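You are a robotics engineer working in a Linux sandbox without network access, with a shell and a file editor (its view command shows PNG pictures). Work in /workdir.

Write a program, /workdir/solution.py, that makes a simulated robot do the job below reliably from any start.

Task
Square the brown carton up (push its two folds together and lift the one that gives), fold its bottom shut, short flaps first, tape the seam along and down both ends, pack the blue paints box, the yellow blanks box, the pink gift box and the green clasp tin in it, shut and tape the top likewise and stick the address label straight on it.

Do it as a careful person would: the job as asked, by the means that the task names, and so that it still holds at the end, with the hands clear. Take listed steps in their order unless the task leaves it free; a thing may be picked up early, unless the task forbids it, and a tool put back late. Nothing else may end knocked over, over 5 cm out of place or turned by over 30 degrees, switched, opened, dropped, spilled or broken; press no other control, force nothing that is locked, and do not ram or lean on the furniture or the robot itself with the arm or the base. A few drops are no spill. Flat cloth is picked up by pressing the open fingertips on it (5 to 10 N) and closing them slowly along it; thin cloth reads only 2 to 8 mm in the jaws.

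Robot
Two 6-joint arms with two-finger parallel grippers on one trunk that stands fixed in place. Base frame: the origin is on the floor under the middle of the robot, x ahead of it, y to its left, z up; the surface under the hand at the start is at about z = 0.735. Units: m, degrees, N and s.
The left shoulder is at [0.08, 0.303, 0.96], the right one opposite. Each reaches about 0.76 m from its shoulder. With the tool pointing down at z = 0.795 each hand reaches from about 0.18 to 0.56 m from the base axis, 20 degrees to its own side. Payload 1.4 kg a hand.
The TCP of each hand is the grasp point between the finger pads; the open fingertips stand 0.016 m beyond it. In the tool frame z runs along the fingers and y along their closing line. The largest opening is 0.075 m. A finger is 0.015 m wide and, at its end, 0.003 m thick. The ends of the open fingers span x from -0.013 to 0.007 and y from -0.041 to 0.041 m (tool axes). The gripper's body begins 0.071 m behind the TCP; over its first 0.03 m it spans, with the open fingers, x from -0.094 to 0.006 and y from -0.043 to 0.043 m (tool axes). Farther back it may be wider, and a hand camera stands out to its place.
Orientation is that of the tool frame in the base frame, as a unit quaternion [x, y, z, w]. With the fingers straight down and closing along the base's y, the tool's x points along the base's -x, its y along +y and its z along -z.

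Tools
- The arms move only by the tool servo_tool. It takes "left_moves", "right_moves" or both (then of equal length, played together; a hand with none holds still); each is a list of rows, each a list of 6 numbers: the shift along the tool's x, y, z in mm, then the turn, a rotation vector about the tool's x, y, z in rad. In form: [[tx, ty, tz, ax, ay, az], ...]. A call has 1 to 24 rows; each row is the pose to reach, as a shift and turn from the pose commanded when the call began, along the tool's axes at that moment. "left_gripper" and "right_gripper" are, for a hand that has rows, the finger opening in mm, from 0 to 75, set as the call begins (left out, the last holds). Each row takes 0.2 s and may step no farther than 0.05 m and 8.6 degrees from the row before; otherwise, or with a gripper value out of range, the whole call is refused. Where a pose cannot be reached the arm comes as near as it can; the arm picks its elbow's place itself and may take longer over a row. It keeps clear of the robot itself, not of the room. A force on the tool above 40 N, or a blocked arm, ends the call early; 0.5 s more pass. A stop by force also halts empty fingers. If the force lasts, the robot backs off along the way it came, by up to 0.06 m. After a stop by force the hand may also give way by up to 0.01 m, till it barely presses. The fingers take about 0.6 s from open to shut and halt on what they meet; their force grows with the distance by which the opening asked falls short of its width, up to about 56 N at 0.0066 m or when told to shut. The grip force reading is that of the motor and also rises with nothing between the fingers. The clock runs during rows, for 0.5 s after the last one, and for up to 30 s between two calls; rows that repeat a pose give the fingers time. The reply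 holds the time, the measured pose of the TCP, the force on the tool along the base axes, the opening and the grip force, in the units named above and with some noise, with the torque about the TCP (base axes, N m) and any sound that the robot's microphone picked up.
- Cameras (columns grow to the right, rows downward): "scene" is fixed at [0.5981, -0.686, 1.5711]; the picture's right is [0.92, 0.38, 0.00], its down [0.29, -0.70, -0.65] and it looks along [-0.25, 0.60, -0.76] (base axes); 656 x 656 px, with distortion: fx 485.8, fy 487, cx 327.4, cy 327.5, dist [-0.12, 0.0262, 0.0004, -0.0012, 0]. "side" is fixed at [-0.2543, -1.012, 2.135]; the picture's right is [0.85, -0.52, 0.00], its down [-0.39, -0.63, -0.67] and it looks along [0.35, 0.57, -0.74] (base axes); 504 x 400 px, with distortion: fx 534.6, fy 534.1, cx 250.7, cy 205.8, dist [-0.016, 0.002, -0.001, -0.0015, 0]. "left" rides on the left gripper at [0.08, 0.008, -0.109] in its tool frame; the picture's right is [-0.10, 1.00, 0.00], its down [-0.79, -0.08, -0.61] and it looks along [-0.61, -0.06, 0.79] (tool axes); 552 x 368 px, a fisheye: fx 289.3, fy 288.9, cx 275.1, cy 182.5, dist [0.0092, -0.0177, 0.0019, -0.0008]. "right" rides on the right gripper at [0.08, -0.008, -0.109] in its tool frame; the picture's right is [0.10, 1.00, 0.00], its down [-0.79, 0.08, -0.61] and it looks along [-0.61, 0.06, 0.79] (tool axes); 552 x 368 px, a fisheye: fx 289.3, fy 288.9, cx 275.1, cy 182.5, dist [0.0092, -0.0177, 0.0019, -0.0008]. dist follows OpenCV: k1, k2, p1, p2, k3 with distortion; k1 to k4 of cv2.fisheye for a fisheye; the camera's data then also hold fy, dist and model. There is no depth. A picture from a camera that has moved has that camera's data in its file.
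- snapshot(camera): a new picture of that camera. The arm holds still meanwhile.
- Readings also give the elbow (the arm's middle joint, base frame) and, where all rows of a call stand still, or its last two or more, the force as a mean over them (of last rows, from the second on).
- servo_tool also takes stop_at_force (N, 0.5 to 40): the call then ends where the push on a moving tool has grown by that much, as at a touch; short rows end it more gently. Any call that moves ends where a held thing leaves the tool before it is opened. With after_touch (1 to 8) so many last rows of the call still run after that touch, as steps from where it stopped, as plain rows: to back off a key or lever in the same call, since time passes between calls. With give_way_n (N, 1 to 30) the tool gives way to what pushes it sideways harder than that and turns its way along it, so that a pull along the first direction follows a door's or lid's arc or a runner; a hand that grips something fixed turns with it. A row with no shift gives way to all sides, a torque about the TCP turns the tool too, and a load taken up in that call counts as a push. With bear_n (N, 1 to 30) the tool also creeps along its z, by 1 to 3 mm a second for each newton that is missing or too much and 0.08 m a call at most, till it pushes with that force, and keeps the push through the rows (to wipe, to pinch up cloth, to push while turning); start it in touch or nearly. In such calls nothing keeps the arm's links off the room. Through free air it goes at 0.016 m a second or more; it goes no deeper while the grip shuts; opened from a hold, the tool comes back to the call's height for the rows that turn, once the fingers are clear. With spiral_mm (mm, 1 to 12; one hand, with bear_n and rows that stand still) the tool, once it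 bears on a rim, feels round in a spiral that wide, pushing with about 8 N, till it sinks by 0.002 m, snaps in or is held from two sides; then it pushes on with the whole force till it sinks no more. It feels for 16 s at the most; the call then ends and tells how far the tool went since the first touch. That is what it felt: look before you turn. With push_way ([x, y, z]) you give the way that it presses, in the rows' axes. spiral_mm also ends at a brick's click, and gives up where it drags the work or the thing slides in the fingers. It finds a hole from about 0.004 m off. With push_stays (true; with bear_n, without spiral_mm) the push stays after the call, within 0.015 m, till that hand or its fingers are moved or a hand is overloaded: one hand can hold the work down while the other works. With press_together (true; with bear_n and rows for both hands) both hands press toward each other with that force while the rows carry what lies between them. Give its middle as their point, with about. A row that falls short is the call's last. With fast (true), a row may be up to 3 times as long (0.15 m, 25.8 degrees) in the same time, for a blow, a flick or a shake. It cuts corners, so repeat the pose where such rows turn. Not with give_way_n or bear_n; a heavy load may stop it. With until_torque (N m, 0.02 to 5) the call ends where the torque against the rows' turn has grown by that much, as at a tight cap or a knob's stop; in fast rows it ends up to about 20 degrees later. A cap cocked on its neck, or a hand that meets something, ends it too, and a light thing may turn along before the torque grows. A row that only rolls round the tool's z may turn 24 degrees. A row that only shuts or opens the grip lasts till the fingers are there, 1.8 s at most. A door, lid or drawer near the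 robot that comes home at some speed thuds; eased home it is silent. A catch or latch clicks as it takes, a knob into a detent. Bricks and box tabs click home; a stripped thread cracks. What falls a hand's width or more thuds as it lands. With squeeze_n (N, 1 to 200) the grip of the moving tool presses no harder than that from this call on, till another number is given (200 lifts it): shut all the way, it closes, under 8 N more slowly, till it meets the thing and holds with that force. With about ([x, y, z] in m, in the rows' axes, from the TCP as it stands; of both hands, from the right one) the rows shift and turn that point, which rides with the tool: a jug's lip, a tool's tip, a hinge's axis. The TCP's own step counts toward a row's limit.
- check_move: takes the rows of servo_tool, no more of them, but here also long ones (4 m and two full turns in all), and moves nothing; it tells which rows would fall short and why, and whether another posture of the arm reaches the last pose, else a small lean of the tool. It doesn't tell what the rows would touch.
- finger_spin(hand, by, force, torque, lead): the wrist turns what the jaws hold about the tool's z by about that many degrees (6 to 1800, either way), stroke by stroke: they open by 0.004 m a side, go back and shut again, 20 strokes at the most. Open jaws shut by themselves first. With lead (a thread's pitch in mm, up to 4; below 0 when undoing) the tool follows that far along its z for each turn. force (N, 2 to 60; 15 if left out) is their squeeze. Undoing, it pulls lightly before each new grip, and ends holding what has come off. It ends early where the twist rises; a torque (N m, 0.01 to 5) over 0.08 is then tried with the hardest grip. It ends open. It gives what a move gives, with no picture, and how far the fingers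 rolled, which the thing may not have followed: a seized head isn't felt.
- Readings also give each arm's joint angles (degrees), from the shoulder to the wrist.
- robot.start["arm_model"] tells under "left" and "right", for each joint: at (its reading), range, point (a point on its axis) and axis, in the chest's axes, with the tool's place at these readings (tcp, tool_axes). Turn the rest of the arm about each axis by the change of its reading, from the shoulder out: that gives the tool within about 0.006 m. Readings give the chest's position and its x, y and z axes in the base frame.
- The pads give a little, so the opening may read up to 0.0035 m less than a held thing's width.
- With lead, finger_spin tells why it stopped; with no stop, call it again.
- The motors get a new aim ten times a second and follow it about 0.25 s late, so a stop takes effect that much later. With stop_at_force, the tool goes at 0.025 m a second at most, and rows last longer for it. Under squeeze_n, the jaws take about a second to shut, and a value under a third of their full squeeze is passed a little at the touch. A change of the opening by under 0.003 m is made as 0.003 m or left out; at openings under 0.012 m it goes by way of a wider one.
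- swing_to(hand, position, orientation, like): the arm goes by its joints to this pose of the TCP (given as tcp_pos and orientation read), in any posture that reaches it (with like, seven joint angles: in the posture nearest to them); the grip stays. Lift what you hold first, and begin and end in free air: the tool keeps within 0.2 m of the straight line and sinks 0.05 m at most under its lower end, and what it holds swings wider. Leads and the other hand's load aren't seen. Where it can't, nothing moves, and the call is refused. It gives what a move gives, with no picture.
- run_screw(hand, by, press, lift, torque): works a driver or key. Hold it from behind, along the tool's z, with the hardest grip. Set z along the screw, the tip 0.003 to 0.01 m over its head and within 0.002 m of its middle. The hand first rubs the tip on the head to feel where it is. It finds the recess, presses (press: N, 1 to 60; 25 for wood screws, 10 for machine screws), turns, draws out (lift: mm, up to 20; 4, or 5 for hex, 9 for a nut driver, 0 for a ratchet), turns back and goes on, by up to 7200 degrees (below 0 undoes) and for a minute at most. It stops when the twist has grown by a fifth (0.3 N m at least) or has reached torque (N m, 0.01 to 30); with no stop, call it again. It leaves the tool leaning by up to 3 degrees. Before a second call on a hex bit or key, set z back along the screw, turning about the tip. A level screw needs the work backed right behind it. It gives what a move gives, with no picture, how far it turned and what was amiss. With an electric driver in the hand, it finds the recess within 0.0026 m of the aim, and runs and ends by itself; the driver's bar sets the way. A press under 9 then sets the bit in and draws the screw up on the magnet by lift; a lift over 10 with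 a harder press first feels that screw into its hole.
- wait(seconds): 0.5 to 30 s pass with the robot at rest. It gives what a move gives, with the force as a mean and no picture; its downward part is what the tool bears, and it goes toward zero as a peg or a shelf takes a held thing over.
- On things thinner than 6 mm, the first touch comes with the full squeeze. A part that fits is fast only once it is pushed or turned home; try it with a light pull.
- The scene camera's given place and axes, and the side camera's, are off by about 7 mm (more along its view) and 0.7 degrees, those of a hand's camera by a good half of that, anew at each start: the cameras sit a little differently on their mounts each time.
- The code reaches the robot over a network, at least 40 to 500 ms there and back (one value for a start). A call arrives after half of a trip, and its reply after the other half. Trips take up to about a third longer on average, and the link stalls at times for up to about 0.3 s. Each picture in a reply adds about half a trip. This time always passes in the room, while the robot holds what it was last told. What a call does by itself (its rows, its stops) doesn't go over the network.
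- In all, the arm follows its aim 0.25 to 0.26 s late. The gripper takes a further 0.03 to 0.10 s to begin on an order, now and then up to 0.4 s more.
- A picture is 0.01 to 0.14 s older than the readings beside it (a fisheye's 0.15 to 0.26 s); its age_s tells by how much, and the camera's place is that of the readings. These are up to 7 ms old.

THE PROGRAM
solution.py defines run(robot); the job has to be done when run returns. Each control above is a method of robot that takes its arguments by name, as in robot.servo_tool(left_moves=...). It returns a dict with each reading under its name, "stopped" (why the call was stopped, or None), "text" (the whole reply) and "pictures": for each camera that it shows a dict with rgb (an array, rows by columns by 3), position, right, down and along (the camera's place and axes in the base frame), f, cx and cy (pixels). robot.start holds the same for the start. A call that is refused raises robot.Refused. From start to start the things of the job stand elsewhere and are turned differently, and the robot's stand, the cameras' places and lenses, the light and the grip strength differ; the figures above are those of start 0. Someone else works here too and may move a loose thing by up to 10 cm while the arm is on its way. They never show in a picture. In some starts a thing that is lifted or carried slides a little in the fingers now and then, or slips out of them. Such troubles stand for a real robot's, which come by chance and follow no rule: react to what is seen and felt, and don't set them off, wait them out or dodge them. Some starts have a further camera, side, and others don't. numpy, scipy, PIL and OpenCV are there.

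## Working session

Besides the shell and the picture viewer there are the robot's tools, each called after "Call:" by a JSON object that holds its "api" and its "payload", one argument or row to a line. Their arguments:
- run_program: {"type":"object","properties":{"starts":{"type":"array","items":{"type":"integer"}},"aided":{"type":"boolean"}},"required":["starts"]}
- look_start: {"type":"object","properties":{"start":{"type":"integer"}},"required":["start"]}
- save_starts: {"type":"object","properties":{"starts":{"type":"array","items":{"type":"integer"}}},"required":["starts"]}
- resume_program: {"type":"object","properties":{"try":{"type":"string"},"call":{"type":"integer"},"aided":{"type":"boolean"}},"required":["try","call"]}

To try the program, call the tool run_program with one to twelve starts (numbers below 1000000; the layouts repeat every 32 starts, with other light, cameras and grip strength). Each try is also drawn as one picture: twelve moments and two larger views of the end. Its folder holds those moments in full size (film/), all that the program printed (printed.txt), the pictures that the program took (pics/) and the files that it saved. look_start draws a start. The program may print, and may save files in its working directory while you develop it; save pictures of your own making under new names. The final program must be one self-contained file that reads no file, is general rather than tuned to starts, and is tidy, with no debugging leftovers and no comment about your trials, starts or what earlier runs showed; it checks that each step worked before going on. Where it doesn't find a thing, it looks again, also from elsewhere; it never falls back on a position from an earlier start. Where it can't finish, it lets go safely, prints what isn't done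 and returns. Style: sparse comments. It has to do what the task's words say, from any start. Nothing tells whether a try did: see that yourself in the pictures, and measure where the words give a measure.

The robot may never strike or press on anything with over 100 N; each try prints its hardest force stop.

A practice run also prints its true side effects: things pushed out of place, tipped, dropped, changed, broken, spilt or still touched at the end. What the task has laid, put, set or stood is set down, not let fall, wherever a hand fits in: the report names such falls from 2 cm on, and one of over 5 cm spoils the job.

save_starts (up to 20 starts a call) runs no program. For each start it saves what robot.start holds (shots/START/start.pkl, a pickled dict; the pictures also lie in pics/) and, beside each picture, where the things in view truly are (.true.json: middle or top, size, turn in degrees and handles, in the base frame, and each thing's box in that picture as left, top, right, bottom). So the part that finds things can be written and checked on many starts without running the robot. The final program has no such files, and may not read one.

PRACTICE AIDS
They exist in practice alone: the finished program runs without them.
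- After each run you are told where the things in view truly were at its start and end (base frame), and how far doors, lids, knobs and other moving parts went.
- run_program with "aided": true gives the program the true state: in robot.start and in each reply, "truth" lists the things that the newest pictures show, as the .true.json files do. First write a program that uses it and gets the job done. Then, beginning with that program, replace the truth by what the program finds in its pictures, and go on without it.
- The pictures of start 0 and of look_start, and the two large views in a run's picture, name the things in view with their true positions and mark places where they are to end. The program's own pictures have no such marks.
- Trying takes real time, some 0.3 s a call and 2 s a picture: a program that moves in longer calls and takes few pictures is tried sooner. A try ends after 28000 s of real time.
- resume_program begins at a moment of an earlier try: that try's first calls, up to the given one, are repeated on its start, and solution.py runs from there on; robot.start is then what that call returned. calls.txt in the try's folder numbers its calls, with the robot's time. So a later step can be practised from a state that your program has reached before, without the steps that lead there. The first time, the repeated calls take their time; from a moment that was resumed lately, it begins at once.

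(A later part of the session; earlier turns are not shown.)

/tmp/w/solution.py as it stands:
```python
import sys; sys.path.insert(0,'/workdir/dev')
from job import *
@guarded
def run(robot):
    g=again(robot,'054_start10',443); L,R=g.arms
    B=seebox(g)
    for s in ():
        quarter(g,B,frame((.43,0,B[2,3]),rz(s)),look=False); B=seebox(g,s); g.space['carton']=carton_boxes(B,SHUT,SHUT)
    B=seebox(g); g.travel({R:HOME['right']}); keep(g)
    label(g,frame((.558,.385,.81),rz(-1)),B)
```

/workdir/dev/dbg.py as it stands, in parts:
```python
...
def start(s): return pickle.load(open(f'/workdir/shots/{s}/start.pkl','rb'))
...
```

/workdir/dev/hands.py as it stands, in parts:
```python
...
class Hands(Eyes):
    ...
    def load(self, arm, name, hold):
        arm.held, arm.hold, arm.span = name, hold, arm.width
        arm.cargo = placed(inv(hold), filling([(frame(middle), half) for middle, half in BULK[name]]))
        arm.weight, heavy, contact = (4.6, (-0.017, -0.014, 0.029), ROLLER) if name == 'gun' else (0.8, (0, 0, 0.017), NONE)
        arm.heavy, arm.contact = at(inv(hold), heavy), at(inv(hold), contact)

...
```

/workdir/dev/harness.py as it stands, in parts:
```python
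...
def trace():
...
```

```bash
cd /workdir && cat dev/kin.py dev/harness.py && tail -30 runs/089_start43/log.txt | cut -c1-260; ls runs | tail -8; ls runs/090*
```

```text
from geo import *

UPPER, FORE, CRANK, NECK = 0.264, 0.2522, 13.76, 0.074
WRIST = vec(-0.044, 0, -0.1664)
LOW, HIGH = vec(-140, -86, 4, -86, -86, -116), vec(140, 116, 173, 86, 86, 116)


def forward(side, q):
    """Tool pose and the six joint axes (point, direction) for the angles heading, shoulder, elbow, pitch, yaw, roll."""
    base = vec(0.06, 0.3 * side, 0.96)
    H = rz(q[0])
    n = H[:, 1]
    shoulder = base + 0.02 * H[:, 0]
    elbow = shoulder + UPPER * (H @ ry(q[1]))[:, 2]
    knuckle = elbow + FORE * (H @ ry(q[1] + q[2] - CRANK))[:, 2]
    N = H @ ry(q[1] + q[2] + q[3])
    wrist = knuckle + NECK * N[:, 2]
    R = N @ rx(-q[4]) @ rz(q[5])
    points = np.array([base, shoulder, elbow, knuckle, wrist, wrist])
    axes = np.array([(0, 0, 1), n, n, n, -N[:, 0], R[:, 2]])
    return frame(wrist - R @ WRIST, R), points, axes


def inverse(side, T):
    """Joint angles for a tool pose and how many degrees they stay off their ends (negative: out of reach)."""
    w = at(T, WRIST) - vec(0.06, 0.3 * side, 0.96)
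    h = heading(w)
    H = rz(h)
    R, w = H.T @ T[:3, :3], H.T @ w
    pitch = np.degrees(np.arctan2(R[0, 2], R[2, 2])) % 360
    pitch -= 360 * (pitch > 300)
    yaw = np.degrees(np.arcsin(np.clip(R[1, 2], -1, 1)))
    roll = np.degrees(np.arctan2(R[1, 0], R[1, 1]))
    a, b = w[0] - 0.02 - NECK * np.sin(np.radians(pitch)), w[2] - NECK * np.cos(np.radians(pitch))
    c = (a * a + b * b - UPPER ** 2 - FORE ** 2) / (2 * UPPER * FORE)
    bend = np.arccos(np.clip(c, -1, 0.985))
    shoulder = np.degrees(np.arctan2(a, b) - np.arctan2(FORE * np.sin(bend), UPPER + FORE * np.cos(bend)))
    elbow = np.degrees(bend) + CRANK
    q = vec(h, shoulder, elbow, pitch - shoulder - elbow, yaw, roll)
    room = min((q - LOW).min(), (HIGH - q).min(), (0.96 - c) * 150)
    return q, room


def joints_of(side, read):
    return vec(-side * read[0], read[1], read[3], read[4], side * (read[5] - 90), -side * read[6])


def jacobian(side, q, point=None):
    T, P, A = forward(side, q)
    return np.hstack([np.cross(A, (T[:3, 3] if point is None else point) - P), A]).T
import pickle, os, sys, time, traceback
import numpy as np
np.set_printoptions(precision=3,suppress=True,linewidth=200)
_log=None
def say(*a):
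    global _log
    if _log is None: _log=open('log.txt','w')
    print(*a,file=_log,flush=True)
class Spy:
    """Counts calls, logs replies and keeps the newest truth."""
    def __init__(s,robot,n=0):
        s._r=robot; s.peeking=0; s.start=robot.start; s.Refused=robot.Refused; s.n=n; s.truth={}; s.log=[]; s._take(robot.start)
    def _take(s,r):
        for t in r.get('truth') or []: s.truth[t['name']]=dict(t,n=s.n)
    def __getattr__(s,name):
        if name.startswith('__'): raise AttributeError(name)
        f=getattr(s._r,name)
        def g(**k):
            r=f(**k); s.n+=1; s._take(r); s.last=r
            extra=[l for l in r['text'].split('\n') if not l.startswith(('clock','left_','right_','chest','left joints','right joints','stops so far','stopped in row'))]
            if name!='snapshot' and (extra or r.get('stopped')): say('  [%d]'%s.n,name,r.get('stopped'),extra)
            return r
        return g
    def saw(s,c,pic):
        import cv2
        os.makedirs('snaps',exist_ok=True); p=s.last['pictures'][c]
        pickle.dump(({k:v for k,v in p.items() if k!='rgb'},pic.T,pic.blind.astype(np.float32),pic.cast,s.last.get('truth')),open(f'snaps/{s.n:04d}_{c}.pkl','wb')); cv2.imwrite(f'snaps/{s.n:04d}_{c}.png',p['rgb'][:,:,::-1])
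    def judge(s,name,fit):
        import vt
        x=vt.true_x(s.truth,name); d=None if x is None else np.r_[(fit.x-x)[:2]*1000,vt.wrap((fit.x-x)[2],vt.SIGNS[name][3] or 1e-9)].round(1)
        say(s.n,'saw',name,fit.x,'%.2f/%d'%(fit.support,fit.count),'err',d)
    def peek(s):
        if not getattr(s,'peeking',0): return ''
        s.snapshot(camera='scene'); return s.carton()
    def gun(s,arm,B):
        if not getattr(s,'peeking',0): return ''
        import seal as M
        s.snapshot(camera='scene'); t=s.truth.get('red tape gun')
        if not t or t['n']!=s.n or not t.get('handles'): return s.carton()
        G=arm.pose@M.inv(arm.hold); c=M.vec(*t['centre']); d=M.unit(M.vec(*t['handles'][0])-c); m=G[:3,:3]@M.unit(M.vec(-.093,-.018,0))
        T=M.frame(c,M.Rot.from_rotvec(np.cross(m,d)).as_matrix()@G[:3,:3]); a=s.truth.get('brown carton')
        Bt=B
        if a and a['n']==s.n:
            c=min((M.vec(*a['centre'])+M.rz(a['yaw'])@M.vec(0,k,0) for k in (.075,-.075)),key=lambda c:np.linalg.norm(c-B[:3,3])); h=M.heading(B[:3,0])
            Bt=M.frame(c,M.rz(h+M.wrap(a['yaw']-h,180)))
        X=(M.inv(Bt)@T)[:3,0]
        return 'TRUE %s tilt %.0f'%(((M.at(M.inv(Bt)@T,(.142,-.05,0))-(0,0,.053))*1000).round(0),np.degrees(np.arctan2(-X[2],-X[0])))
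    def judge_carton(s,pics,shape,fit):
        import vt,cv2
        os.makedirs('fits',exist_ok=True)
        cv2.imwrite(f'fits/{s.n:04d}.jpg',np.hstack([vt.crop(vt.show(pic,shape,fit.x),pic,shape.corners(fit.x).reshape(-1,3).mean(0),130) for pic in pics]))
        each=[vt.Fit([pic],shape,fit.x,[1e-6]+[0]*(len(fit.x)-1),(2.5,)) for pic in pics]
        say(s.n,'carton',fit.x[:2],fit.x[2:].round(0),*['%.2f/%d/%.1f'%(f.support,f.count,f.shown) for f in each],'|',s.carton())
    def __getstate__(s): return {}
    def __setstate__(s,d): pass
    def carton(s):
        o=[]
        for k,t in s.truth.items():
            if 'carton' in k and t['n']>=s.n-2:
                k=k.replace('brown carton','').strip()
                if 'now' in t: abs(t['now'])>2.5 and o.append(''.join(w[0] for w in k.split())+('k' if k.startswith('back') else '')+'=%g'%t['now'])
                elif not k: o.append('C%s y%g t%g'%(t['centre'],t['yaw'],t['tilt']))
                else: pass
        return ' '.join(sorted(o))
def keep(g,tag=''):
    os.makedirs('ck',exist_ok=True); pickle.dump(g,open(f'ck/{g.robot.n}.pkl','wb')); say(f'== checkpoint {g.robot.n} {tag}')
def again(robot,run,n):
    g=pickle.load(open(f'/workdir/runs/{run}/ck/{n}.pkl','rb')); g.robot=Spy(robot,n)
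    import rig
    if not hasattr(g,'home'): g.home={'gun':g.gun_home}; g.spot=g.park
    for a in g.arms: a.span=a.span or a.width
    if not hasattr(g,'fixed'): g.fixed,g.askew,g.watching={'scene':g.scene},{'scene':g.askew},['scene']
    if type(robot).__name__=='Dry': robot.adopt(g,run,n)
    return g
def guarded(f):
    def run(robot):
        t=time.time(); trace()
        try: f(robot)
        except Exception: say(traceback.format_exc()); print('EXC',traceback.format_exc()[-600 if type(robot).__name__=='Dry' else -90:])
        say('real time',round(time.time()-t))
    return run

def trace():
    import rig
    plain=rig.Rig.send; f=open('trace.txt','w')
    def send(g,orders,jaws=None,**k):
        n=g.robot.n; aims={a:a.aim.copy() for a in orders}; plain(g,orders,jaws,**k); ok=1
        who=[x.name for x in traceback.extract_stack()[-6:-1] if x.name not in('run','<module>','<genexpr>','<lambda>')]
        for a in orders: print(n+1,g.robot.n,'/'.join(who[-3:]),a.name[0],len(orders[a]),'ok' if ok else 'STOP','q',aims[a].round(0),'dq',(a.link(a.motor,a.way)-aims[a]).round(1),'push',a.push.round(1),'P',a.pressing.round(1),'F',a.force,'w',a.width,file=f,flush=True)
        return ok
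    rig.Rig.send=send
    n=g.robot.n; aims={a:a.aim.copy() for a in orders}; plain(g,orders,jaws,**k); ok=1
                                                        ~~~~~^^^^^^^^^^^^^^^^^^^
  File "/workdir/dev/rig.py", line 267, in send
    raise Failure(r['stopped'].split(';')[0].split(': ')[-1])
rig.Failure: the arm was blocked

During handling of the above exception, another exception occurred:

Traceback (most recent call last):
  File "/workdir/dev/work.py", line 252, in run
    step()
    ~~~~^^
  File "/workdir/dev/work.py", line 223, in <lambda>
    ('shutting and taping the bottom', lambda: self.seal(False)),
                                               ~~~~~~~~~^^^^^^^
  File "/workdir/dev/seal.py", line 367, in seal
    self.attempt(self.tape_end, 0.055, packed, tries=4)
    ~~~~~~~~~~~~^^^^^^^^^^^^^^^^^^^^^^^^^^^^^^^^^^^^^^^
  File "/workdir/dev/hands.py", line 34, in attempt
    raise Failure(str(trouble))
rig.Failure: the arm was blocked

  [503] servo_tool stopped in row 4 (right hand): the arm was blocked; the commanded pose is now the measured one []
STOP stopped in row 4 (right hand): the arm was blocked; the commanded pose is now the measured one
  [504] swing_to None ['heard: snap']
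515 saw gun [   0.285   -0.532 -106.776] 0.89/111 err [-12.   -3.3   0.2]
519 saw gun [   0.283   -0.536 -107.028] 0.65/99 err [-14.3  -7.3  -0. ]
524 took gun 0.0219 [0.    0.001 0.001]
535 saw gun [  0.408  -0.402 -11.3  ] 0.86/118 err [-14.3  -5.4  -0.3]
real time 798
086_start132
087_start132
088_start132
089_start43
089_start49
089_start51
089_start63
090_start43
calls.txt
ck
film
film.png
log.txt
pics
printed.txt
snaps
solution.py
trace.txt
```

```bash
cd /workdir && grep -n -B6 -A2 "arm was blocked; the" runs/089_start43/log.txt | grep -v "^--" | cut -c1-220 | head -70; cat runs/090_start43/log.txt | cut -c1-400 | head -40; cat runs/090_start43/solution.py
```

```text
144-352 roll [-123.75  -45.    112.      1.      0.  ] at [-132.   -5.  -46.] P [1.6 1.  0.1]  
145-353 roll [-129.75  -56.    112.      0.      0.  ] at [-127.   -1.  -57.] P [-0.5  1.1  0.5]  
146-354 roll [-123.75  -52.    112.      2.      0.  ] at [-124.   -2.  -55.] P [1.5 1.9 0.9]  
147-355 roll [-123.75  -46.    112.      5.5     0.5 ] at [-121.   -2.  -44.] P [4.3 2.8 1.9]  
148-  [356] servo_tool None ['heard: rip']
149-356 roll [-123.75  -12.    112.      5.5     0.5 ] at [-121.   -4.   -9.] P [4.2 2.9 1.6] rip 
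150:  [357] servo_tool stopped in row 3 (right hand): the arm was blocked; the commanded pose is now the measured one ['heard: rip, rip']
151:STOP stopped in row 3 (right hand): the arm was blocked; the commanded pose is now the measured one
152-!! tape_end (0.055,) the arm was blocked
153-^^^^^^^^^^^^^^^^^^^^^^^
158-    n=g.robot.n; aims={a:a.aim.copy() for a in orders}; plain(g,orders,jaws,**k); ok=1
159-                                                        ~~~~~^^^^^^^^^^^^^^^^^^^
160-  File "/workdir/dev/rig.py", line 267, in send
161-    raise Failure(r['stopped'].split(';')[0].split(': ')[-1])
162-rig.Failure: the arm was blocked
163-
164:  [360] servo_tool stopped in row 4 (right hand): the arm was blocked; the commanded pose is now the measured one []
165:STOP stopped in row 4 (right hand): the arm was blocked; the commanded pose is now the measured one
166-  [362] servo_tool None ['heard: snap']
167-373 saw gun [   0.286   -0.53  -106.84 ] 0.79/95 err [-10.9  -3.3   1.2]
177-402 roll [-123.75  -45.    112.      1.      0.  ] at [-132.   -5.  -45.] P [ 1.9  0.  -0.6]  
178-403 roll [-129.75  -56.    112.      0.      0.  ] at [-127.    0.  -57.] P [-0.2  0.4 -0.2]  
179-404 roll [-123.75  -52.    112.      2.      0.  ] at [-124.    1.  -52.] P [ 2.5 -0.9 -0.8]  
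180-405 roll [-123.75  -46.    112.      5.5     0.5 ] at [-121.   -0.  -44.] P [4.9 1.2 0.7]  
181-  [406] servo_tool None ['heard: rip']
182-406 roll [-123.75  -12.    112.      5.5     0.5 ] at [-120.   -3.   -8.] P [4.4 2.3 1.2] rip 
183:  [407] servo_tool stopped in row 3 (right hand): the arm was blocked; the commanded pose is now the measured one []
184:STOP stopped in row 3 (right hand): the arm was blocked; the commanded pose is now the measured one
185-!! tape_end (0.055,) the arm was blocked
186-^^^^^^^^^^^^^^^^^^^^^^^
191-    n=g.robot.n; aims={a:a.aim.copy() for a in orders}; plain(g,orders,jaws,**k); ok=1
192-                                                        ~~~~~^^^^^^^^^^^^^^^^^^^
193-  File "/workdir/dev/rig.py", line 267, in send
194-    raise Failure(r['stopped'].split(';')[0].split(': ')[-1])
195-rig.Failure: the arm was blocked
196-
197:  [410] servo_tool stopped in row 4 (right hand): the arm was blocked; the commanded pose is now the measured one []
198:STOP stopped in row 4 (right hand): the arm was blocked; the commanded pose is now the measured one
199-  [412] servo_tool None ['heard: snap']
200-423 saw gun [   0.283   -0.533 -106.973] 0.87/107 err [-11.8  -2.7   1. ]
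203-432 carton [0.431 0.019] [115.   1.  90.  90.  90.  90.] 0.93/153/1.0 0.96/94/1.0 | C[0.515, 0.052, 0.861] y115 t90 bbfk=90.4 bwk=90.3 fbf=90.4 lbf=91.8 rbf=91.4 rw=89.7
204-436 hold l lag [-10.   5.  -0.] P [  2.  -1. -18.] 
205-438 carton [0.432 0.02 ] [115.   1.  90.  90.  90.  90.] 0.91/137/0.9 0.96/85/0.9 | C[0.516, 0.052, 0.861] y115 t90 bbfk=90.4 bwk=90.3 fbf=90.4 lbf=91.8 rbf=91.6 rw=89.7
206-442 saw gun [   0.283   -0.533 -107.17 ] 0.90/106 err [-11.   -3.3   0.8]
207-447 took gun 0.0219 [ 0.001  0.003 -0.001]
208-== checkpoint 448 gun
209:  [450] servo_tool stopped in row 17 (right hand): the arm was blocked; the commanded pose is now the measured one []
210:STOP stopped in row 17 (right hand): the arm was blocked; the commanded pose is now the measured one
211-!! tape_end (0.055,) the arm was blocked
212-patience - bool(short), **options)
215-    n=g.robot.n; aims={a:a.aim.copy() for a in orders}; plain(g,orders,jaws,**k); ok=1
216-                                                        ~~~~~^^^^^^^^^^^^^^^^^^^
217-  File "/workdir/dev/rig.py", line 267, in send
218-    raise Failure(r['stopped'].split(';')[0].split(': ')[-1])
219-rig.Failure: the arm was blocked
220-
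221:  [453] servo_tool stopped in row 3 (right hand): the arm was blocked; the commanded pose is now the measured one []
222:STOP stopped in row 3 (right hand): the arm was blocked; the commanded pose is now the measured one
223-465 saw gun [   0.281   -0.532 -109.456] 0.83/98 err [-11.5  -2.4   0.5]
224-  flaps 86,49:0.89/239 69,87:0.86/228 87,49:0.90/241 90,88:0.91/239
231-== checkpoint 490 gun
232-493 roll [-153.75  -45.    112.      0.      0.  ] at [-150.    5.  -54.] P [-0.6  1.4  1.5]  
233-494 roll [-123.75  -45.    112.      1.      0.  ] at [-132.   -4.  -45.] P [ 2.1 -0.4 -0.8]  
234-495 roll [-129.75  -56.    112.      0.      0.  ] at [-127.   -1.  -59.] P [-0.5  1.4  0.5]  
235-496 roll [-123.75  -52.    112.      2.      0.  ] at [-125.   -1.  -54.] P [1.9 1.  0.3]  
236-497 roll [-123.75  -46.    112.      5.5     0.5 ] at [-121.   -1.  -46.] P [4.6 2.3 1.5]  
237:  [498] servo_tool stopped in row 5 (right hand): the arm was blocked; the commanded pose is now the measured one ['heard: rip']
238:STOP stopped in row 5 (right hand): the arm was blocked; the commanded pose is now the measured one
239-!! tape_end (0.055,) the arm was blocked
240-^^^^^^^^^^^^^^^^^^^^^^^
351 roll [-153.75  -45.    112.      0.      0.  ] at [-149.    4.  -52.] P [-0.9  1.7  1.9]  
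352 roll [-123.75  -45.    112.      1.      0.  ] at [-133.   -5.  -45.] P [1.3 2.  1.1]  
353 roll [-129.75  -56.    112.      0.      0.  ] at [-127.   -1.  -59.] P [-0.6  1.5  0.7]  
354 roll [-123.75  -52.    112.      2.      0.  ] at [-124.   -2.  -53.] P [1.6 1.5 0.7]  
355 roll [-123.75  -46.    112.      5.5     0.5 ] at [-121.   -1.  -46.] P [4.5 2.4 1.7]  
  [356] servo_tool None ['heard: rip']
356 roll [-123.75  -12.    112.      5.5     0.5 ] at [-120.   -3.   -7.] P [4.1 2.8 1.7] rip 
  [357] servo_tool stopped in row 3 (right hand): the arm was blocked; the commanded pose is now the measured one ['heard: rip']
STOP stopped in row 3 (right hand): the arm was blocked; the commanded pose is now the measured one
clock: 523.7
left_tcp_pos: [0.4316, 0.0581, 0.9348]
left_orientation: [0.557, 0.778, -0.142, 0.253]
left_ft_force: [-1.3, 0.6, 3.3]
left_moment: [0.01, 0.05, -0.07]
left_grip_width: 0.0416
left_grasp_force: 0.1
left_joint angles: [29.3, 20.1, 0.0, 94.0, 37.3, 71.1, -37.0]
left_elbow: [0.157, 0.2461, 1.208]
right_tcp_pos: [0.5349, -0.1916, 1.118]
right_orientation: [-0.049, 0.662, 0.267, 0.699]
right_ft_force: [-0.3, -0.9, -1.6]
right_moment: [0.05, -0.03, 0.08]
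right_grip_width: 0.0219
right_grasp_force: 50.9
right_joint angles: [4.3, -0.1, 0.0, 125.6, -42.7, 69.4, 19.2]
right_elbow: [0.0789, -0.299, 1.224]
left joints allow a turn about the tool's z of: [80.0, -160.0]
right joints allow a turn about the tool's z of: [90.0, -130.0]
chest position: [-0.0, -0.0, 0.9601]
chest axes: [[1.0, 0.0, 0.0], [0.0, 1.0, 0.0], [0.0, 0.0, 1.0]]
heard: rip
stops so far: 1
stopped in row 3 (right hand): the arm was blocked; the commanded pose is now the measured one
== checkpoint 361 
real time 38
import sys; sys.path.insert(0,'/workdir/dev')
from work import *
from harness import *
@guarded
def run(robot):
    g=again(robot,'089_start43',348)
    try: g.lay_strip(0.055)
    except Failure as e:
        say(g.robot.last['text']); g.look('scene'); g.look('right'); g.look('left')
        try: g.look('side')
        except Exception: pass
        keep(g)
```

```bash
cd /workdir && grep -l "arm was blocked;" runs/*/log.txt | head -30; echo; grep -h "STOP" runs/*/log.txt | sed -e 's/row [0-9]*/row N/' | cut -c1-150 | sort | uniq -c | sort -rn | head -20; tail -12 runs/090_start43/trace.txt | cut -c1-230
```

```text
runs/008_start10/log.txt
runs/016_start10/log.txt
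runs/018_start10/log.txt
runs/044_start10/log.txt
runs/046_start10/log.txt
runs/050_start10/log.txt
runs/082_start139/log.txt
runs/089_start43/log.txt
runs/090_start43/log.txt

     12 STOP stopped in row N (right hand): the arm was blocked; the commanded pose is now the measured one
      3 STOP stopped in row N (left hand): the held thing left the tool; the commanded pose is now the measured one
      2 STOP stopped in row N (right hand): the force on the tool passed its limit at 40 N (the readings are from after the stop); the commanded pose is now t
      2 STOP stopped in row N (left hand): the force on the tool passed its limit at 40 N (the readings are from after the stop); the commanded pose is now th
      2 STOP stopped in row N (left hand): the arm was blocked (hand on something outside); the commanded pose is now the measured one
      2     say('STOP', r['stopped'])  #dbg
      1 STOP stopped in row N (right hand): the held thing left the tool; the commanded pose is now the measured one
      1 STOP stopped in row N (right hand): the force on the tool passed its limit at 65 N (the readings are from after the stop); the commanded pose is now t
      1 182 STOP lag [0. 0. 0.] [0. 0. 0.] F [-1.8  0.5  0.3] P [-0.1 -0.1 -0.2] 0.0081
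      1 176 STOP lag [0. 0. 0.] [0. 0. 0.] F [-0.2  0.  -0.1] P [-0.1 -0.2  0. ] 0.0081
      1     for a in orders: print(n+1,g.robot.n,'/'.join(who[-3:]),a.name[0],len(orders[a]),'ok' if ok else 'STOP','q',aims[a].round(0),'dq',(a.link(a.motor,
351 351 lay_strip/roll/move r 3 ok q [ -2.   9. 130. -49.  26.  23.] dq [ 0.3  0.5  0.1  1.  -0.2  0.1] push [0. 0. 0.] P [-1.2 -1.5  1.9] F [-0.3 -0.8 -1.5] w 0.0219
351 351 lay_strip/roll/move l 3 ok q [-28.  20.  95.  41. -19.  35.] dq [-0.4  0.2  0.4 -1.9 -0.8 -0.4] push [  0.  -0. -16.] P [  0.4   1.3 -14.1] F [-0.6 -0.1 13.6] w 0.0416
352 352 lay_strip/roll/move r 4 ok q [  3.   7. 132. -50.  21.  23.] dq [-0.   0.  -0.2 -0.5 -1.  -1.3] push [-0.4  0.9  0. ] P [-2.4  0.4  1.1] F [ 7.4 -2.  -4.5] w 0.0219
352 352 lay_strip/roll/move l 4 ok q [-28.  20.  95.  41. -19.  35.] dq [-0.5  0.3  0.1 -1.6 -0.8 -0.4] push [  0.4  -0.9 -16. ] P [  0.6   0.7 -14.4] F [-2.1  0.4 11.6] w 0.0416
353 353 lay_strip/roll/move r 2 ok q [  2.   9. 133. -52.  22.  20.] dq [ 0.2  0.9  0.  -0.7  0.1  0.4] push [0. 0. 0.] P [-1.1 -1.1  0.7] F [ 0.8  0.3 -1.5] w 0.0219
353 353 lay_strip/roll/move l 2 ok q [-28.  20.  95.  41. -19.  35.] dq [-0.4  0.4 -0.  -1.4 -0.7 -0.4] push [  0.  -0. -16.] P [ -0.    1.5 -14.5] F [-1.6 -0.2 13.7] w 0.0416
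354 354 lay_strip/roll/move r 2 ok q [  3.   8. 133. -51.  21.  20.] dq [ 0.1  0.5 -0.2 -0.4 -0.  -0.1] push [-0.8  1.8  0. ] P [-2.   0.8  0.7] F [ 6.  -2.3 -6. ] w 0.0219
354 354 lay_strip/roll/move l 2 ok q [-28.  20.  95.  41. -19.  35.] dq [-0.5  0.4 -0.  -1.5 -0.7 -0.3] push [  0.8  -1.8 -16. ] P [  0.8  -0.2 -14.5] F [-0.5  0.9 14.3] w 0.0416
355 355 lay_strip/roll/move r 3 ok q [  3.   7. 133. -50.  21.  20.] dq [ 0.3  0.3 -0.1 -0.2 -0.   0. ] push [-2.2  5.   0.5] P [-4.   3.1  1.7] F [ 1.3 -5.3 -8.7] w 0.0219
355 355 lay_strip/roll/move l 3 ok q [-28.  20.  95.  41. -19.  35.] dq [-0.5  0.5 -0.1 -2.  -0.8 -0.3] push [  2.2  -5.  -16. ] P [  1.9  -3.1 -14. ] F [-3.5  4.1 12.9] w 0.0416
356 356 lay_strip/roll/move r 5 ok q [  3.   3. 128. -41.  21.  20.] dq [ 0.5  0.1 -0.6 -0.1 -0.   0.2] push [-2.2  5.   0.5] P [-4.2  2.6  1.7] F [ 1.3 -4.3 -7. ] w 0.0219
356 356 lay_strip/roll/move l 5 ok q [-28.  20.  95.  41. -19.  35.] dq [-0.6  0.5 -0.1 -2.  -0.7 -0.3] push [  2.2  -5.  -16. ] P [  2.   -3.  -13.9] F [-3.3  3.5 13.9] w 0.0416
```

```bash
cd /workdir && python3 - <<'E'
import pickle,glob,re
import numpy as np
d=pickle.load(open(sorted(glob.glob('shots/*/start.pkl'))[0],'rb'))
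for s in ('left','right'):
    m=d['arm_model'][s]
    print(s, {k:v for k,v in m.items() if k!='joints'} if isinstance(m,dict) else '')
    for j in (m['joints'] if isinstance(m,dict) and 'joints' in m else m): print('  ',j)
for f in sorted(glob.glob('runs/0[7-9]*/trace.txt')):
    o={}
    for l in open(f):
        m=re.match(r'\d+ \d+ (\S+) (\w) \d+ ok q \[(.*?)\] dq \[(.*?)\]',l)
        if m:
            q=np.array(m[3].split(),float); dq=np.array(m[4].split(),float)
            if q[1]+dq[1]<o.get(m[2],(99,))[0]: o[m[2]]=(round(q[1]+dq[1],1),m[1],q.tolist())
    print(f.split('/')[1],o)
E
```

```text
left {'at': [-10.04, 11.81, 0.0, 98.89, 69.31, 89.68, -10.97], 'range': [[-148.0, 173.0], [-88.0, 118.0], [0.0, 0.0], [2.0, 175.0], [-88.0, 88.0], [2.0, 178.0], [-118.0, 118.0]], 'point': [[0.06, 0.3, -0.0409], [0.0797, 0.3035, 0.0], [0.0797, 0.3035, 0.0], [0.1329, 0.3129, 0.2584], [0.3794, 0.3565, 0.228], [0.4183, 0.3634, 0.154], [0.3795, 0.3563, 0.1187]], 'axis': [[0.0, 0.0, -1.0], [-0.1743, 0.9847, 0.0], [0.0, 0.0, 0.0], [-0.1743, 0.9847, 0.0], [-0.1743, 0.9847, 0.0], [0.9847, 0.1743, -0.0001], [-0.0009, 0.0055, 1.0]], 'slides': [False, False, False, False, False, False, False], 'tcp': [0.3356, 0.3563, -0.0124], 'tool_axes': [[-0.9999, 0.0163, -0.001], [0.0163, 0.9999, -0.0055], [0.0009, -0.0055, -1.0]]}
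   at
   range
   point
   axis
   slides
   tcp
   tool_axes
right {'at': [49.83, 27.6, 0.0, 77.17, 75.03, 90.24, 48.73], 'range': [[-148.0, 173.0], [-88.0, 118.0], [0.0, 0.0], [2.0, 175.0], [-88.0, 88.0], [2.0, 178.0], [-118.0, 118.0]], 'point': [[0.06, -0.3, -0.0409], [0.0729, -0.2847, 0.0], [0.0729, -0.2847, 0.0], [0.1518, -0.1912, 0.234], [0.3145, 0.0015, 0.2295], [0.3401, 0.0319, 0.1556], [0.3148, 0.0017, 0.1202]], 'axis': [[0.0, 0.0, 1.0], [-0.7642, 0.645, 0.0], [0.0, 0.0, 0.0], [-0.7642, 0.645, 0.0], [-0.7642, 0.645, 0.0], [-0.645, -0.7642, -0.0034], [0.0054, 0.0, -1.0]], 'slides': [False, False, False, False, False, False, False], 'tcp': [0.2715, 0.0008, -0.011], 'tool_axes': [[-0.9998, -0.0193, -0.0054], [-0.0193, 0.9998, -0.0002], [0.0054, 0.0, -1.0]]}
   at
   range
   point
   axis
   slides
   tcp
   tool_axes
070_start98 {'l': (np.float64(31.9), 'travel/send/send', [13.0, 32.0, 152.0, -67.0, -5.0, -87.0])}
072_start102 {'r': (np.float64(-15.7), 'tape_end/shut_long/travel', [45.0, -16.0, 147.0, -18.0, -17.0, 8.0]), 'l': (np.float64(-12.8), 'watch/stand_aside/travel', [0.0, -12.0, 101.0, 78.0, 0.0, 0.0])}
072_start104 {'r': (np.float64(-18.7), 'travel/send/send', [55.0, -19.0, 149.0, -17.0, -30.0, 12.0]), 'l': (np.float64(-12.7), 'find_again/stand_aside/travel', [0.0, -12.0, 101.0, 78.0, -0.0, 0.0])}
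072_start105 {'r': (np.float64(-17.9), 'tape_end/shut_long/travel', [54.0, -18.0, 149.0, -17.0, -28.0, 12.0]), 'l': (np.float64(-13.1), 'set_straight/turn_carton/travel', [-22.0, -12.0, 126.0, 29.0, 11.0, -44.0])}
072_start99 {'r': (np.float64(-16.2), 'travel/send/send', [53.0, -16.0, 148.0, -19.0, -27.0, 11.0]), 'l': (np.float64(-12.6), 'stick_label/stand_aside/travel', [0.0, -12.0, 101.0, 78.0, 0.0, 0.0])}
075_start102 {'r': (np.float64(-16.6), 'travel/send/send', [52.0, -16.0, 148.0, -19.0, -26.0, 11.0]), 'l': (np.float64(-23.2), 'tape_end/shut_long/settle', [-28.0, -23.0, 137.0, 8.0, -13.0, 38.0])}
075_start201 {'r': (np.float64(-17.0), 'travel/send/send', [57.0, -17.0, 148.0, -16.0, -32.0, 14.0]), 'l': (np.float64(-12.7), 'find_again/stand_aside/travel', [0.0, -12.0, 101.0, 78.0, -0.0, 0.0])}
075_start210 {'r': (np.float64(-19.5), 'tape_end/shut_long/travel', [55.0, -20.0, 150.0, -16.0, -30.0, 13.0]), 'l': (np.float64(-12.8), 'draw_back/stand_aside/travel', [-0.0, -12.0, 101.0, 78.0, 0.0, -0.0])}
075_start225 {'r': (np.float64(-14.0), 'travel/send/send', [51.0, -14.0, 146.0, -20.0, -25.0, 10.0]), 'l': (np.float64(-12.8), 'travel/send/send', [60.0, -12.0, 101.0, 78.0, 0.0, -0.0])}
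076_start210 {'l': (np.float64(19.9), 'peel_label/travel/send', [-12.0, 20.0, 125.0, -16.0, -47.0, -60.0])}
077_start210 {'l': (np.float64(-12.3), 'stick_label/stand_aside/travel', [-0.0, -12.0, 101.0, 78.0, 0.0, -0.0]), 'r': (np.float64(-11.7), 'travel/send/send', [0.0, -12.0, 101.0, 78.0, 0.0, 0.0])}
078_start102 {'l': (np.float64(40.8), 'send/send/send', [-31.0, 41.0, 68.0, 47.0, -17.0, 33.0]), 'r': (np.float64(24.9), 'spread_long/move', [33.0, 25.0, 91.0, 56.0, 29.0, -74.0])}
079_start102 {'r': (np.float64(-16.6), 'travel/send/send', [52.0, -16.0, 148.0, -18.0, -26.0, 11.0]), 'l': (np.float64(-12.6), 'lay_strip/stand_aside/travel', [0.0, -12.0, 101.0, 78.0, -0.0, 0.0])}
080_start102 {}
081_start102 {}
082_start132 {'r': (np.float64(-13.1), 'draw_back/stand_aside/travel', [-60.0, -12.0, 101.0, 78.0, -0.0, -0.0]), 'l': (np.float64(-13.1), 'slide/stand_aside/travel', [0.0, -12.0, 101.0, 78.0, 0.0, 0.0])}
082_start138 {'r': (np.float64(-17.4), 'tape_end/shut_long/move', [56.0, -18.0, 149.0, -16.0, -30.0, 14.0]), 'l': (np.float64(-13.2), 'travel/send/send', [0.0, -12.0, 101.0, 78.0, 0.0, 0.0])}
082_start139 {'r': (np.float64(-32.6), 'attempt/get_bearings/travel', [43.0, -33.0, 153.0, 30.0, 1.0, -32.0]), 'l': (np.float64(-12.3), 'get_bearings/stand_aside/travel', [0.0, -12.0, 101.0, 78.0, 0.0, 0.0])}
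082_start141 {'r': (np.float64(-17.5), 'tape_end/shut_long/travel', [55.0, -18.0, 148.0, -16.0, -30.0, 14.0]), 'l': (np.float64(-12.4), 'see_posture/stand_aside/travel', [0.0, -12.0, 101.0, 78.0, 0.0, 0.0])}
083_start139 {}
084_start132 {'l': (np.float64(56.4), '_run_code/move', [-9.0, 55.0, 87.0, -12.0, 0.0, -0.0])}
085_start132 {'l': (np.float64(-11.9), 'slide/stand_aside/travel', [0.0, -12.0, 101.0, 78.0, 0.0, 0.0])}
086_start132 {'l': (np.float64(-12.0), 'slide/stand_aside/travel', [0.0, -12.0, 101.0, 78.0, 0.0, 0.0])}
087_start132 {'l': (np.float64(59.7), '_run_code/move', [-10.0, 58.0, 84.0, -7.0, 1.0, 89.0])}
088_start132 {'l': (np.float64(-12.6), 'attempt/withdraw/move', [0.0, -12.0, 101.0, 78.0, -0.0, 0.0]), 'r': (np.float64(-12.3), 'watch/stand_aside/travel', [-90.0, -12.0, 101.0, 78.0, 0.0, -0.0])}
089_start43 {'r': (np.float64(-20.8), 'attempt/get_bearings/settle', [31.0, -21.0, 144.0, 37.0, 14.0, -89.0]), 'l': (np.float64(-12.4), 'see_flat/stand_aside/travel', [0.0, -12.0, 101.0, 78.0, 0.0, 0.0])}
089_start49 {'r': (np.float64(-18.4), 'tape_end/shut_long/travel', [52.0, -19.0, 150.0, -18.0, -26.0, 10.0]), 'l': (np.float64(-13.1), 'set_straight/turn_carton/move', [-31.0, -11.0, 124.0, 32.0, 18.0, -53.0])}
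089_start51 {'r': (np.float64(-33.7), 'attempt/get_bearings/travel', [22.0, -34.0, 156.0, 24.0, 1.0, 102.0]), 'l': (np.float64(-22.3), 'travel/send/send', [-28.0, -22.0, 141.0, 1.0, -15.0, 46.0])}
089_start63 {'r': (np.float64(-18.6), 'travel/send/send', [55.0, -19.0, 149.0, -16.0, -30.0, 13.0]), 'l': (np.float64(-12.8), 'see_flaps/stand_aside/travel', [-0.0, -12.0, 101.0, 78.0, 0.0, 0.0])}
090_start43 {'r': (np.float64(3.1), 'lay_strip/roll/move', [3.0, 3.0, 128.0, -41.0, 21.0, 20.0]), 'l': (np.float64(20.2), 'lay_strip/roll/move', [-28.0, 20.0, 95.0, 41.0, -19.0, 35.0])}
```

```bash
cd /workdir && for r in 082_start139 072_start99 044_start10 046_start10 050_start10; do echo == $r; grep -n -B3 -A2 "was blocked" runs/$r/log.txt | grep -v "^--" | grep -v '\^\^\|File\|raise\|rig.Failure' | cut -c1-200 | head -12; done; grep -n " 45[0-4] \| 35[6-9] \| 36[0-3] " runs/089_start43/trace.txt | cut -c1-200 | head -20; sed -n '449,454p' runs/089_start43/calls.txt | cut -c1-300
```

```text
== 082_start139
96-
97:  [206] servo_tool stopped in row 3 (right hand): the arm was blocked; the commanded pose is now the measured one ['right hand out of reach, approached as far as the arm can: row 2 (row 2: joint 3 
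98:STOP stopped in row 3 (right hand): the arm was blocked; the commanded pose is now the measured one
99:  [209] servo_tool stopped in row 24 (right hand): the arm was blocked; the commanded pose is now the measured one []
100:STOP stopped in row 24 (right hand): the arm was blocked; the commanded pose is now the measured one
101:!! square_up () the arm was blocked
102-) for q in way] for arm, way in ways.items()}, jaws)
110-
111:FAILED squaring the carton the arm was blocked Traceback (most recent call last):
113-    return step(*args)
131-
132-During handling of the above exception, another exception occurred:
== 072_start99
287-625 turned l lag [-4.  1. -4.] P [-4. -2.  2.] r lag [ 6. -1.  2.] P [2. 3. 2.] 
288-629 carton [ 0.43 -0.  ] [-43.   0.  90.  90.  90.  88.] 0.97/96 shown 0.75 | C[0.38, -0.057, 0.787] y135 t90 bbfk=90 btfk=90.1 bwk=89.6 fbf=90 ftf=90.2 ltf=92.4 lw=90.4 rbf=89.7 rtf=89.9 rw=90.4
289-635 clasp l lag [2. 2. 1.] P [ 4. -4. -1.] r lag [-1.  1.  2.] P [-3.  3. -0.] 
290:  [636] servo_tool stopped in row 4 (left hand): the arm was blocked (hand on something outside); the commanded pose is now the measured one []
291:STOP stopped in row 4 (left hand): the arm was blocked (hand on something outside); the commanded pose is now the measured one
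292:!! set_straight (-68,) the arm was blocked (hand on something outside)
293-le "/workdir/dev/rig.py", line 297, in move
294-    self.send(orders, **options)
302-
303-641 carton [0.419 0.005] [-68.   1.  90.  90.  90.  88.] 0.95/40 shown 0.32 | C[0.351, -0.02, 0.788] y111 t90 btfk=90 bwk=89.7 ftf=90.2 lbf=89.7 ltf=92.2 lw=90.3 rbf=89.7 rtf=89.9 rw=90.3
== 044_start10
13-139 top roller [-108.   33.  -29.] P [ 8.2  0.2 -1. ]
14-  [141] servo_tool None ['heard: snap']
15-143 top roller [ 36.  38. -36.] P [ 0.6 -0.9 -0.4]
16:  [144] servo_tool stopped in row 6 (right hand): the arm was blocked; the commanded pose is now the measured one []
17-145 tilt roller [48.  4. -7.] P [-0.7  2.1 -0.3]
18-146 off roller [ 34. -12. 112.] P [-0.9  1.9 -0.9]
== 046_start10
4-== checkpoint 201 
5-202  C[0.37, -0.052, 0.861] y-51 t90 bbfk=90.4 bwk=88.6 fbf=90 lbf=94.4 lw=91.4 rbf=94.9
6-grasp [-59. -23. -12.] (np.float64(0.009633778547458493), np.float64(1.8828228921413643))
7:  [207] servo_tool stopped in row 2 (right hand): the arm was blocked; the commanded pose is now the measured one []
8-207 near roller [-137.    0.  -43.] P [ 0.3  0.7 -4.2]
9-209 wall roller [-124.    1.  -47.] P [3.5 1.2 1.3]
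25-229 red tape gun {'centre': [0.553, -0.399, 0.764], 'size': [0.307, 0.125, 0.058], 'yaw': -85.0, 'tilt': 0, 'foot_top_z': [0.735, 0.793], 'handles': [[0.528, -0.307, 0.764]], 'n': 229}
26-232  C[0.37, -0.052, 0.861] y-51 t90 bbfk=90.1 bwk=88.6 fbf=90 lbf=94.3 lw=91.4 rbf=94.9 rw=91.4
27-== checkpoint 232 
28:  [236] servo_tool stopped in row 3 (left hand): the arm was blocked (hand on something outside); the commanded pose is now the measured one []
29-238 clasp l miss [ 19. -13.  93.] P [ 13.4 -11.3 -24. ] r miss [21. -5.  5.] P [-8.   7.2 -2.3]
30-239  C[0.386, -0.069, 0.861] y-47 t90 bbfk=90 bwk=88.6 fbf=90.5 lbf=94.3 lw=91.4 rbf=95 rw=91.4
== 050_start10
31-275 lifted l miss [2. 1. 0.] P [-0.7 -0.3  1. ]
32-280  C[0.304, -0.047, 0.861] y-66 t90 bbfk=90.3 bwk=88.6 fbf=90.2 lbf=93.6 lw=91.4 rbf=94.4 rw=91.4
33-283 in l miss [ 38. -39.  83.] P [ -0.4  -4.8 -16.1]
34:  [284] servo_tool stopped in row 6 (left hand): the arm was blocked (hand on something outside); the commanded pose is now the measured one []
35-284 down l miss [0. 0. 0.] P [ 0.2 -0.4 -1.4]
36-285  C[0.358, -0.128, 0.861] y-72 t90 bbfk=90.5 bwk=88.6 fbf=90.2 lbf=93.6 lw=91.4 rbf=94.4 rw=91.4
37:  [287] servo_tool stopped in row 15 (left hand): the arm was blocked (hand on something outside); the commanded pose is now the measured one []
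38-287 set l miss [0. 0. 0.] P [ 0.1 -0.  -1.1]
39-290  C[0.328, -0.072, 0.861] y-71 t90 bbfk=90.5 bwk=88.6 fbf=90.2 lbf=93.6 lw=91.4 rbf=94.4 rw=91.4
44-yellow blanks box width 0.0493
45-299 lifted l miss [-1.  3.  1.] P [-0.  -0.7 -0.2]
46-303  C[0.328, -0.072, 0.861] y-70 t90 bbfk=90.4 bwk=88.6 fbf=90.2 lbf=93.5 lw=91.4 rbf=94.4 rw=91.4
370:356 356 lay_strip/roll/move r 5 ok q [  3.   3. 128. -41.  21.  20.] dq [ 0.5  0.3 -0.4 -0.6 -0.   0.2] push [-2.2  5.   0.5] P [-4.4  2.7  1.6] F [ 1.8 -4.  -7.3] w 0.0219
371:356 356 lay_strip/roll/move l 5 ok q [-28.  20.  95.  41. -19.  35.] dq [-0.5  0.5 -0.2 -1.9 -0.8 -0.2] push [  2.2  -5.  -16. ] P [  1.9  -3.1 -14.2] F [-3.3  3.3 13.1] w 0.0416
372:358 358 attempt/withdraw/move l 3 ok q [-29.  20.  95.  39. -19.  35.] dq [ 0.  -0.1 -0.  -0.1  0.1 -0. ] push [0. 0. 0.] P [-0.  -0.  -0.1] F [-1.1  2.  -0.8] w 0.0536
373:359 359 attempt/withdraw/move l 5 ok q [-27.  16.  86.  53. -20.  37.] dq [-0.1  0.2  0.2 -0.4  0.4  0. ] push [0. 0. 0.] P [-0.5  0.5  1. ] F [-0.6 -0.5 -2.3] w 0.0536
374:363 363 travel/send/send r 13 ok q [-22.   7. 135.  39.   1. -95.] dq [ 0.5  0.3 -0.4 -0.3  0.2  1.8] push [0. 0. 0.] P [-0.8 -2.6 -1.5] F [ 0.1  0.3 -2.6] w 0.0219
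375:362 363 put/lower_to/travel r 17 ok q [-22.   7. 135.  39.   1. -95.] dq [ 0.5  0.3 -0.4 -0.3  0.2  1.8] push [0. 0. 0.] P [-0.8 -2.6 -1.5] F [ 0.1  0.3 -2.6] w 0.0219
446:451 451 attempt/withdraw/move l 3 ok q [-28.  14. 102.  42. -18.  34.] dq [ 0.  -0.1 -0.1  0.  -0.1  0. ] push [0. 0. 0.] P [ 0.1 -0.1 -0.5] F [-2.1  0.3  1. ] w 0.0543
447:452 452 attempt/withdraw/move l 5 ok q [-26.  10.  92.  56. -18.  36.] dq [-0.3 -0.2  1.  -1.4  0.5 -0.5] push [0. 0. 0.] P [-1.   1.2  2. ] F [-0.6 -1.  -1.6] w 0.0543
449 660.4 s servo_tool
450 664.9 s servo_tool
451 666.1 s servo_tool
452 667.8 s servo_tool
453 669.5 s servo_tool
454 670.4 s swing_to
```

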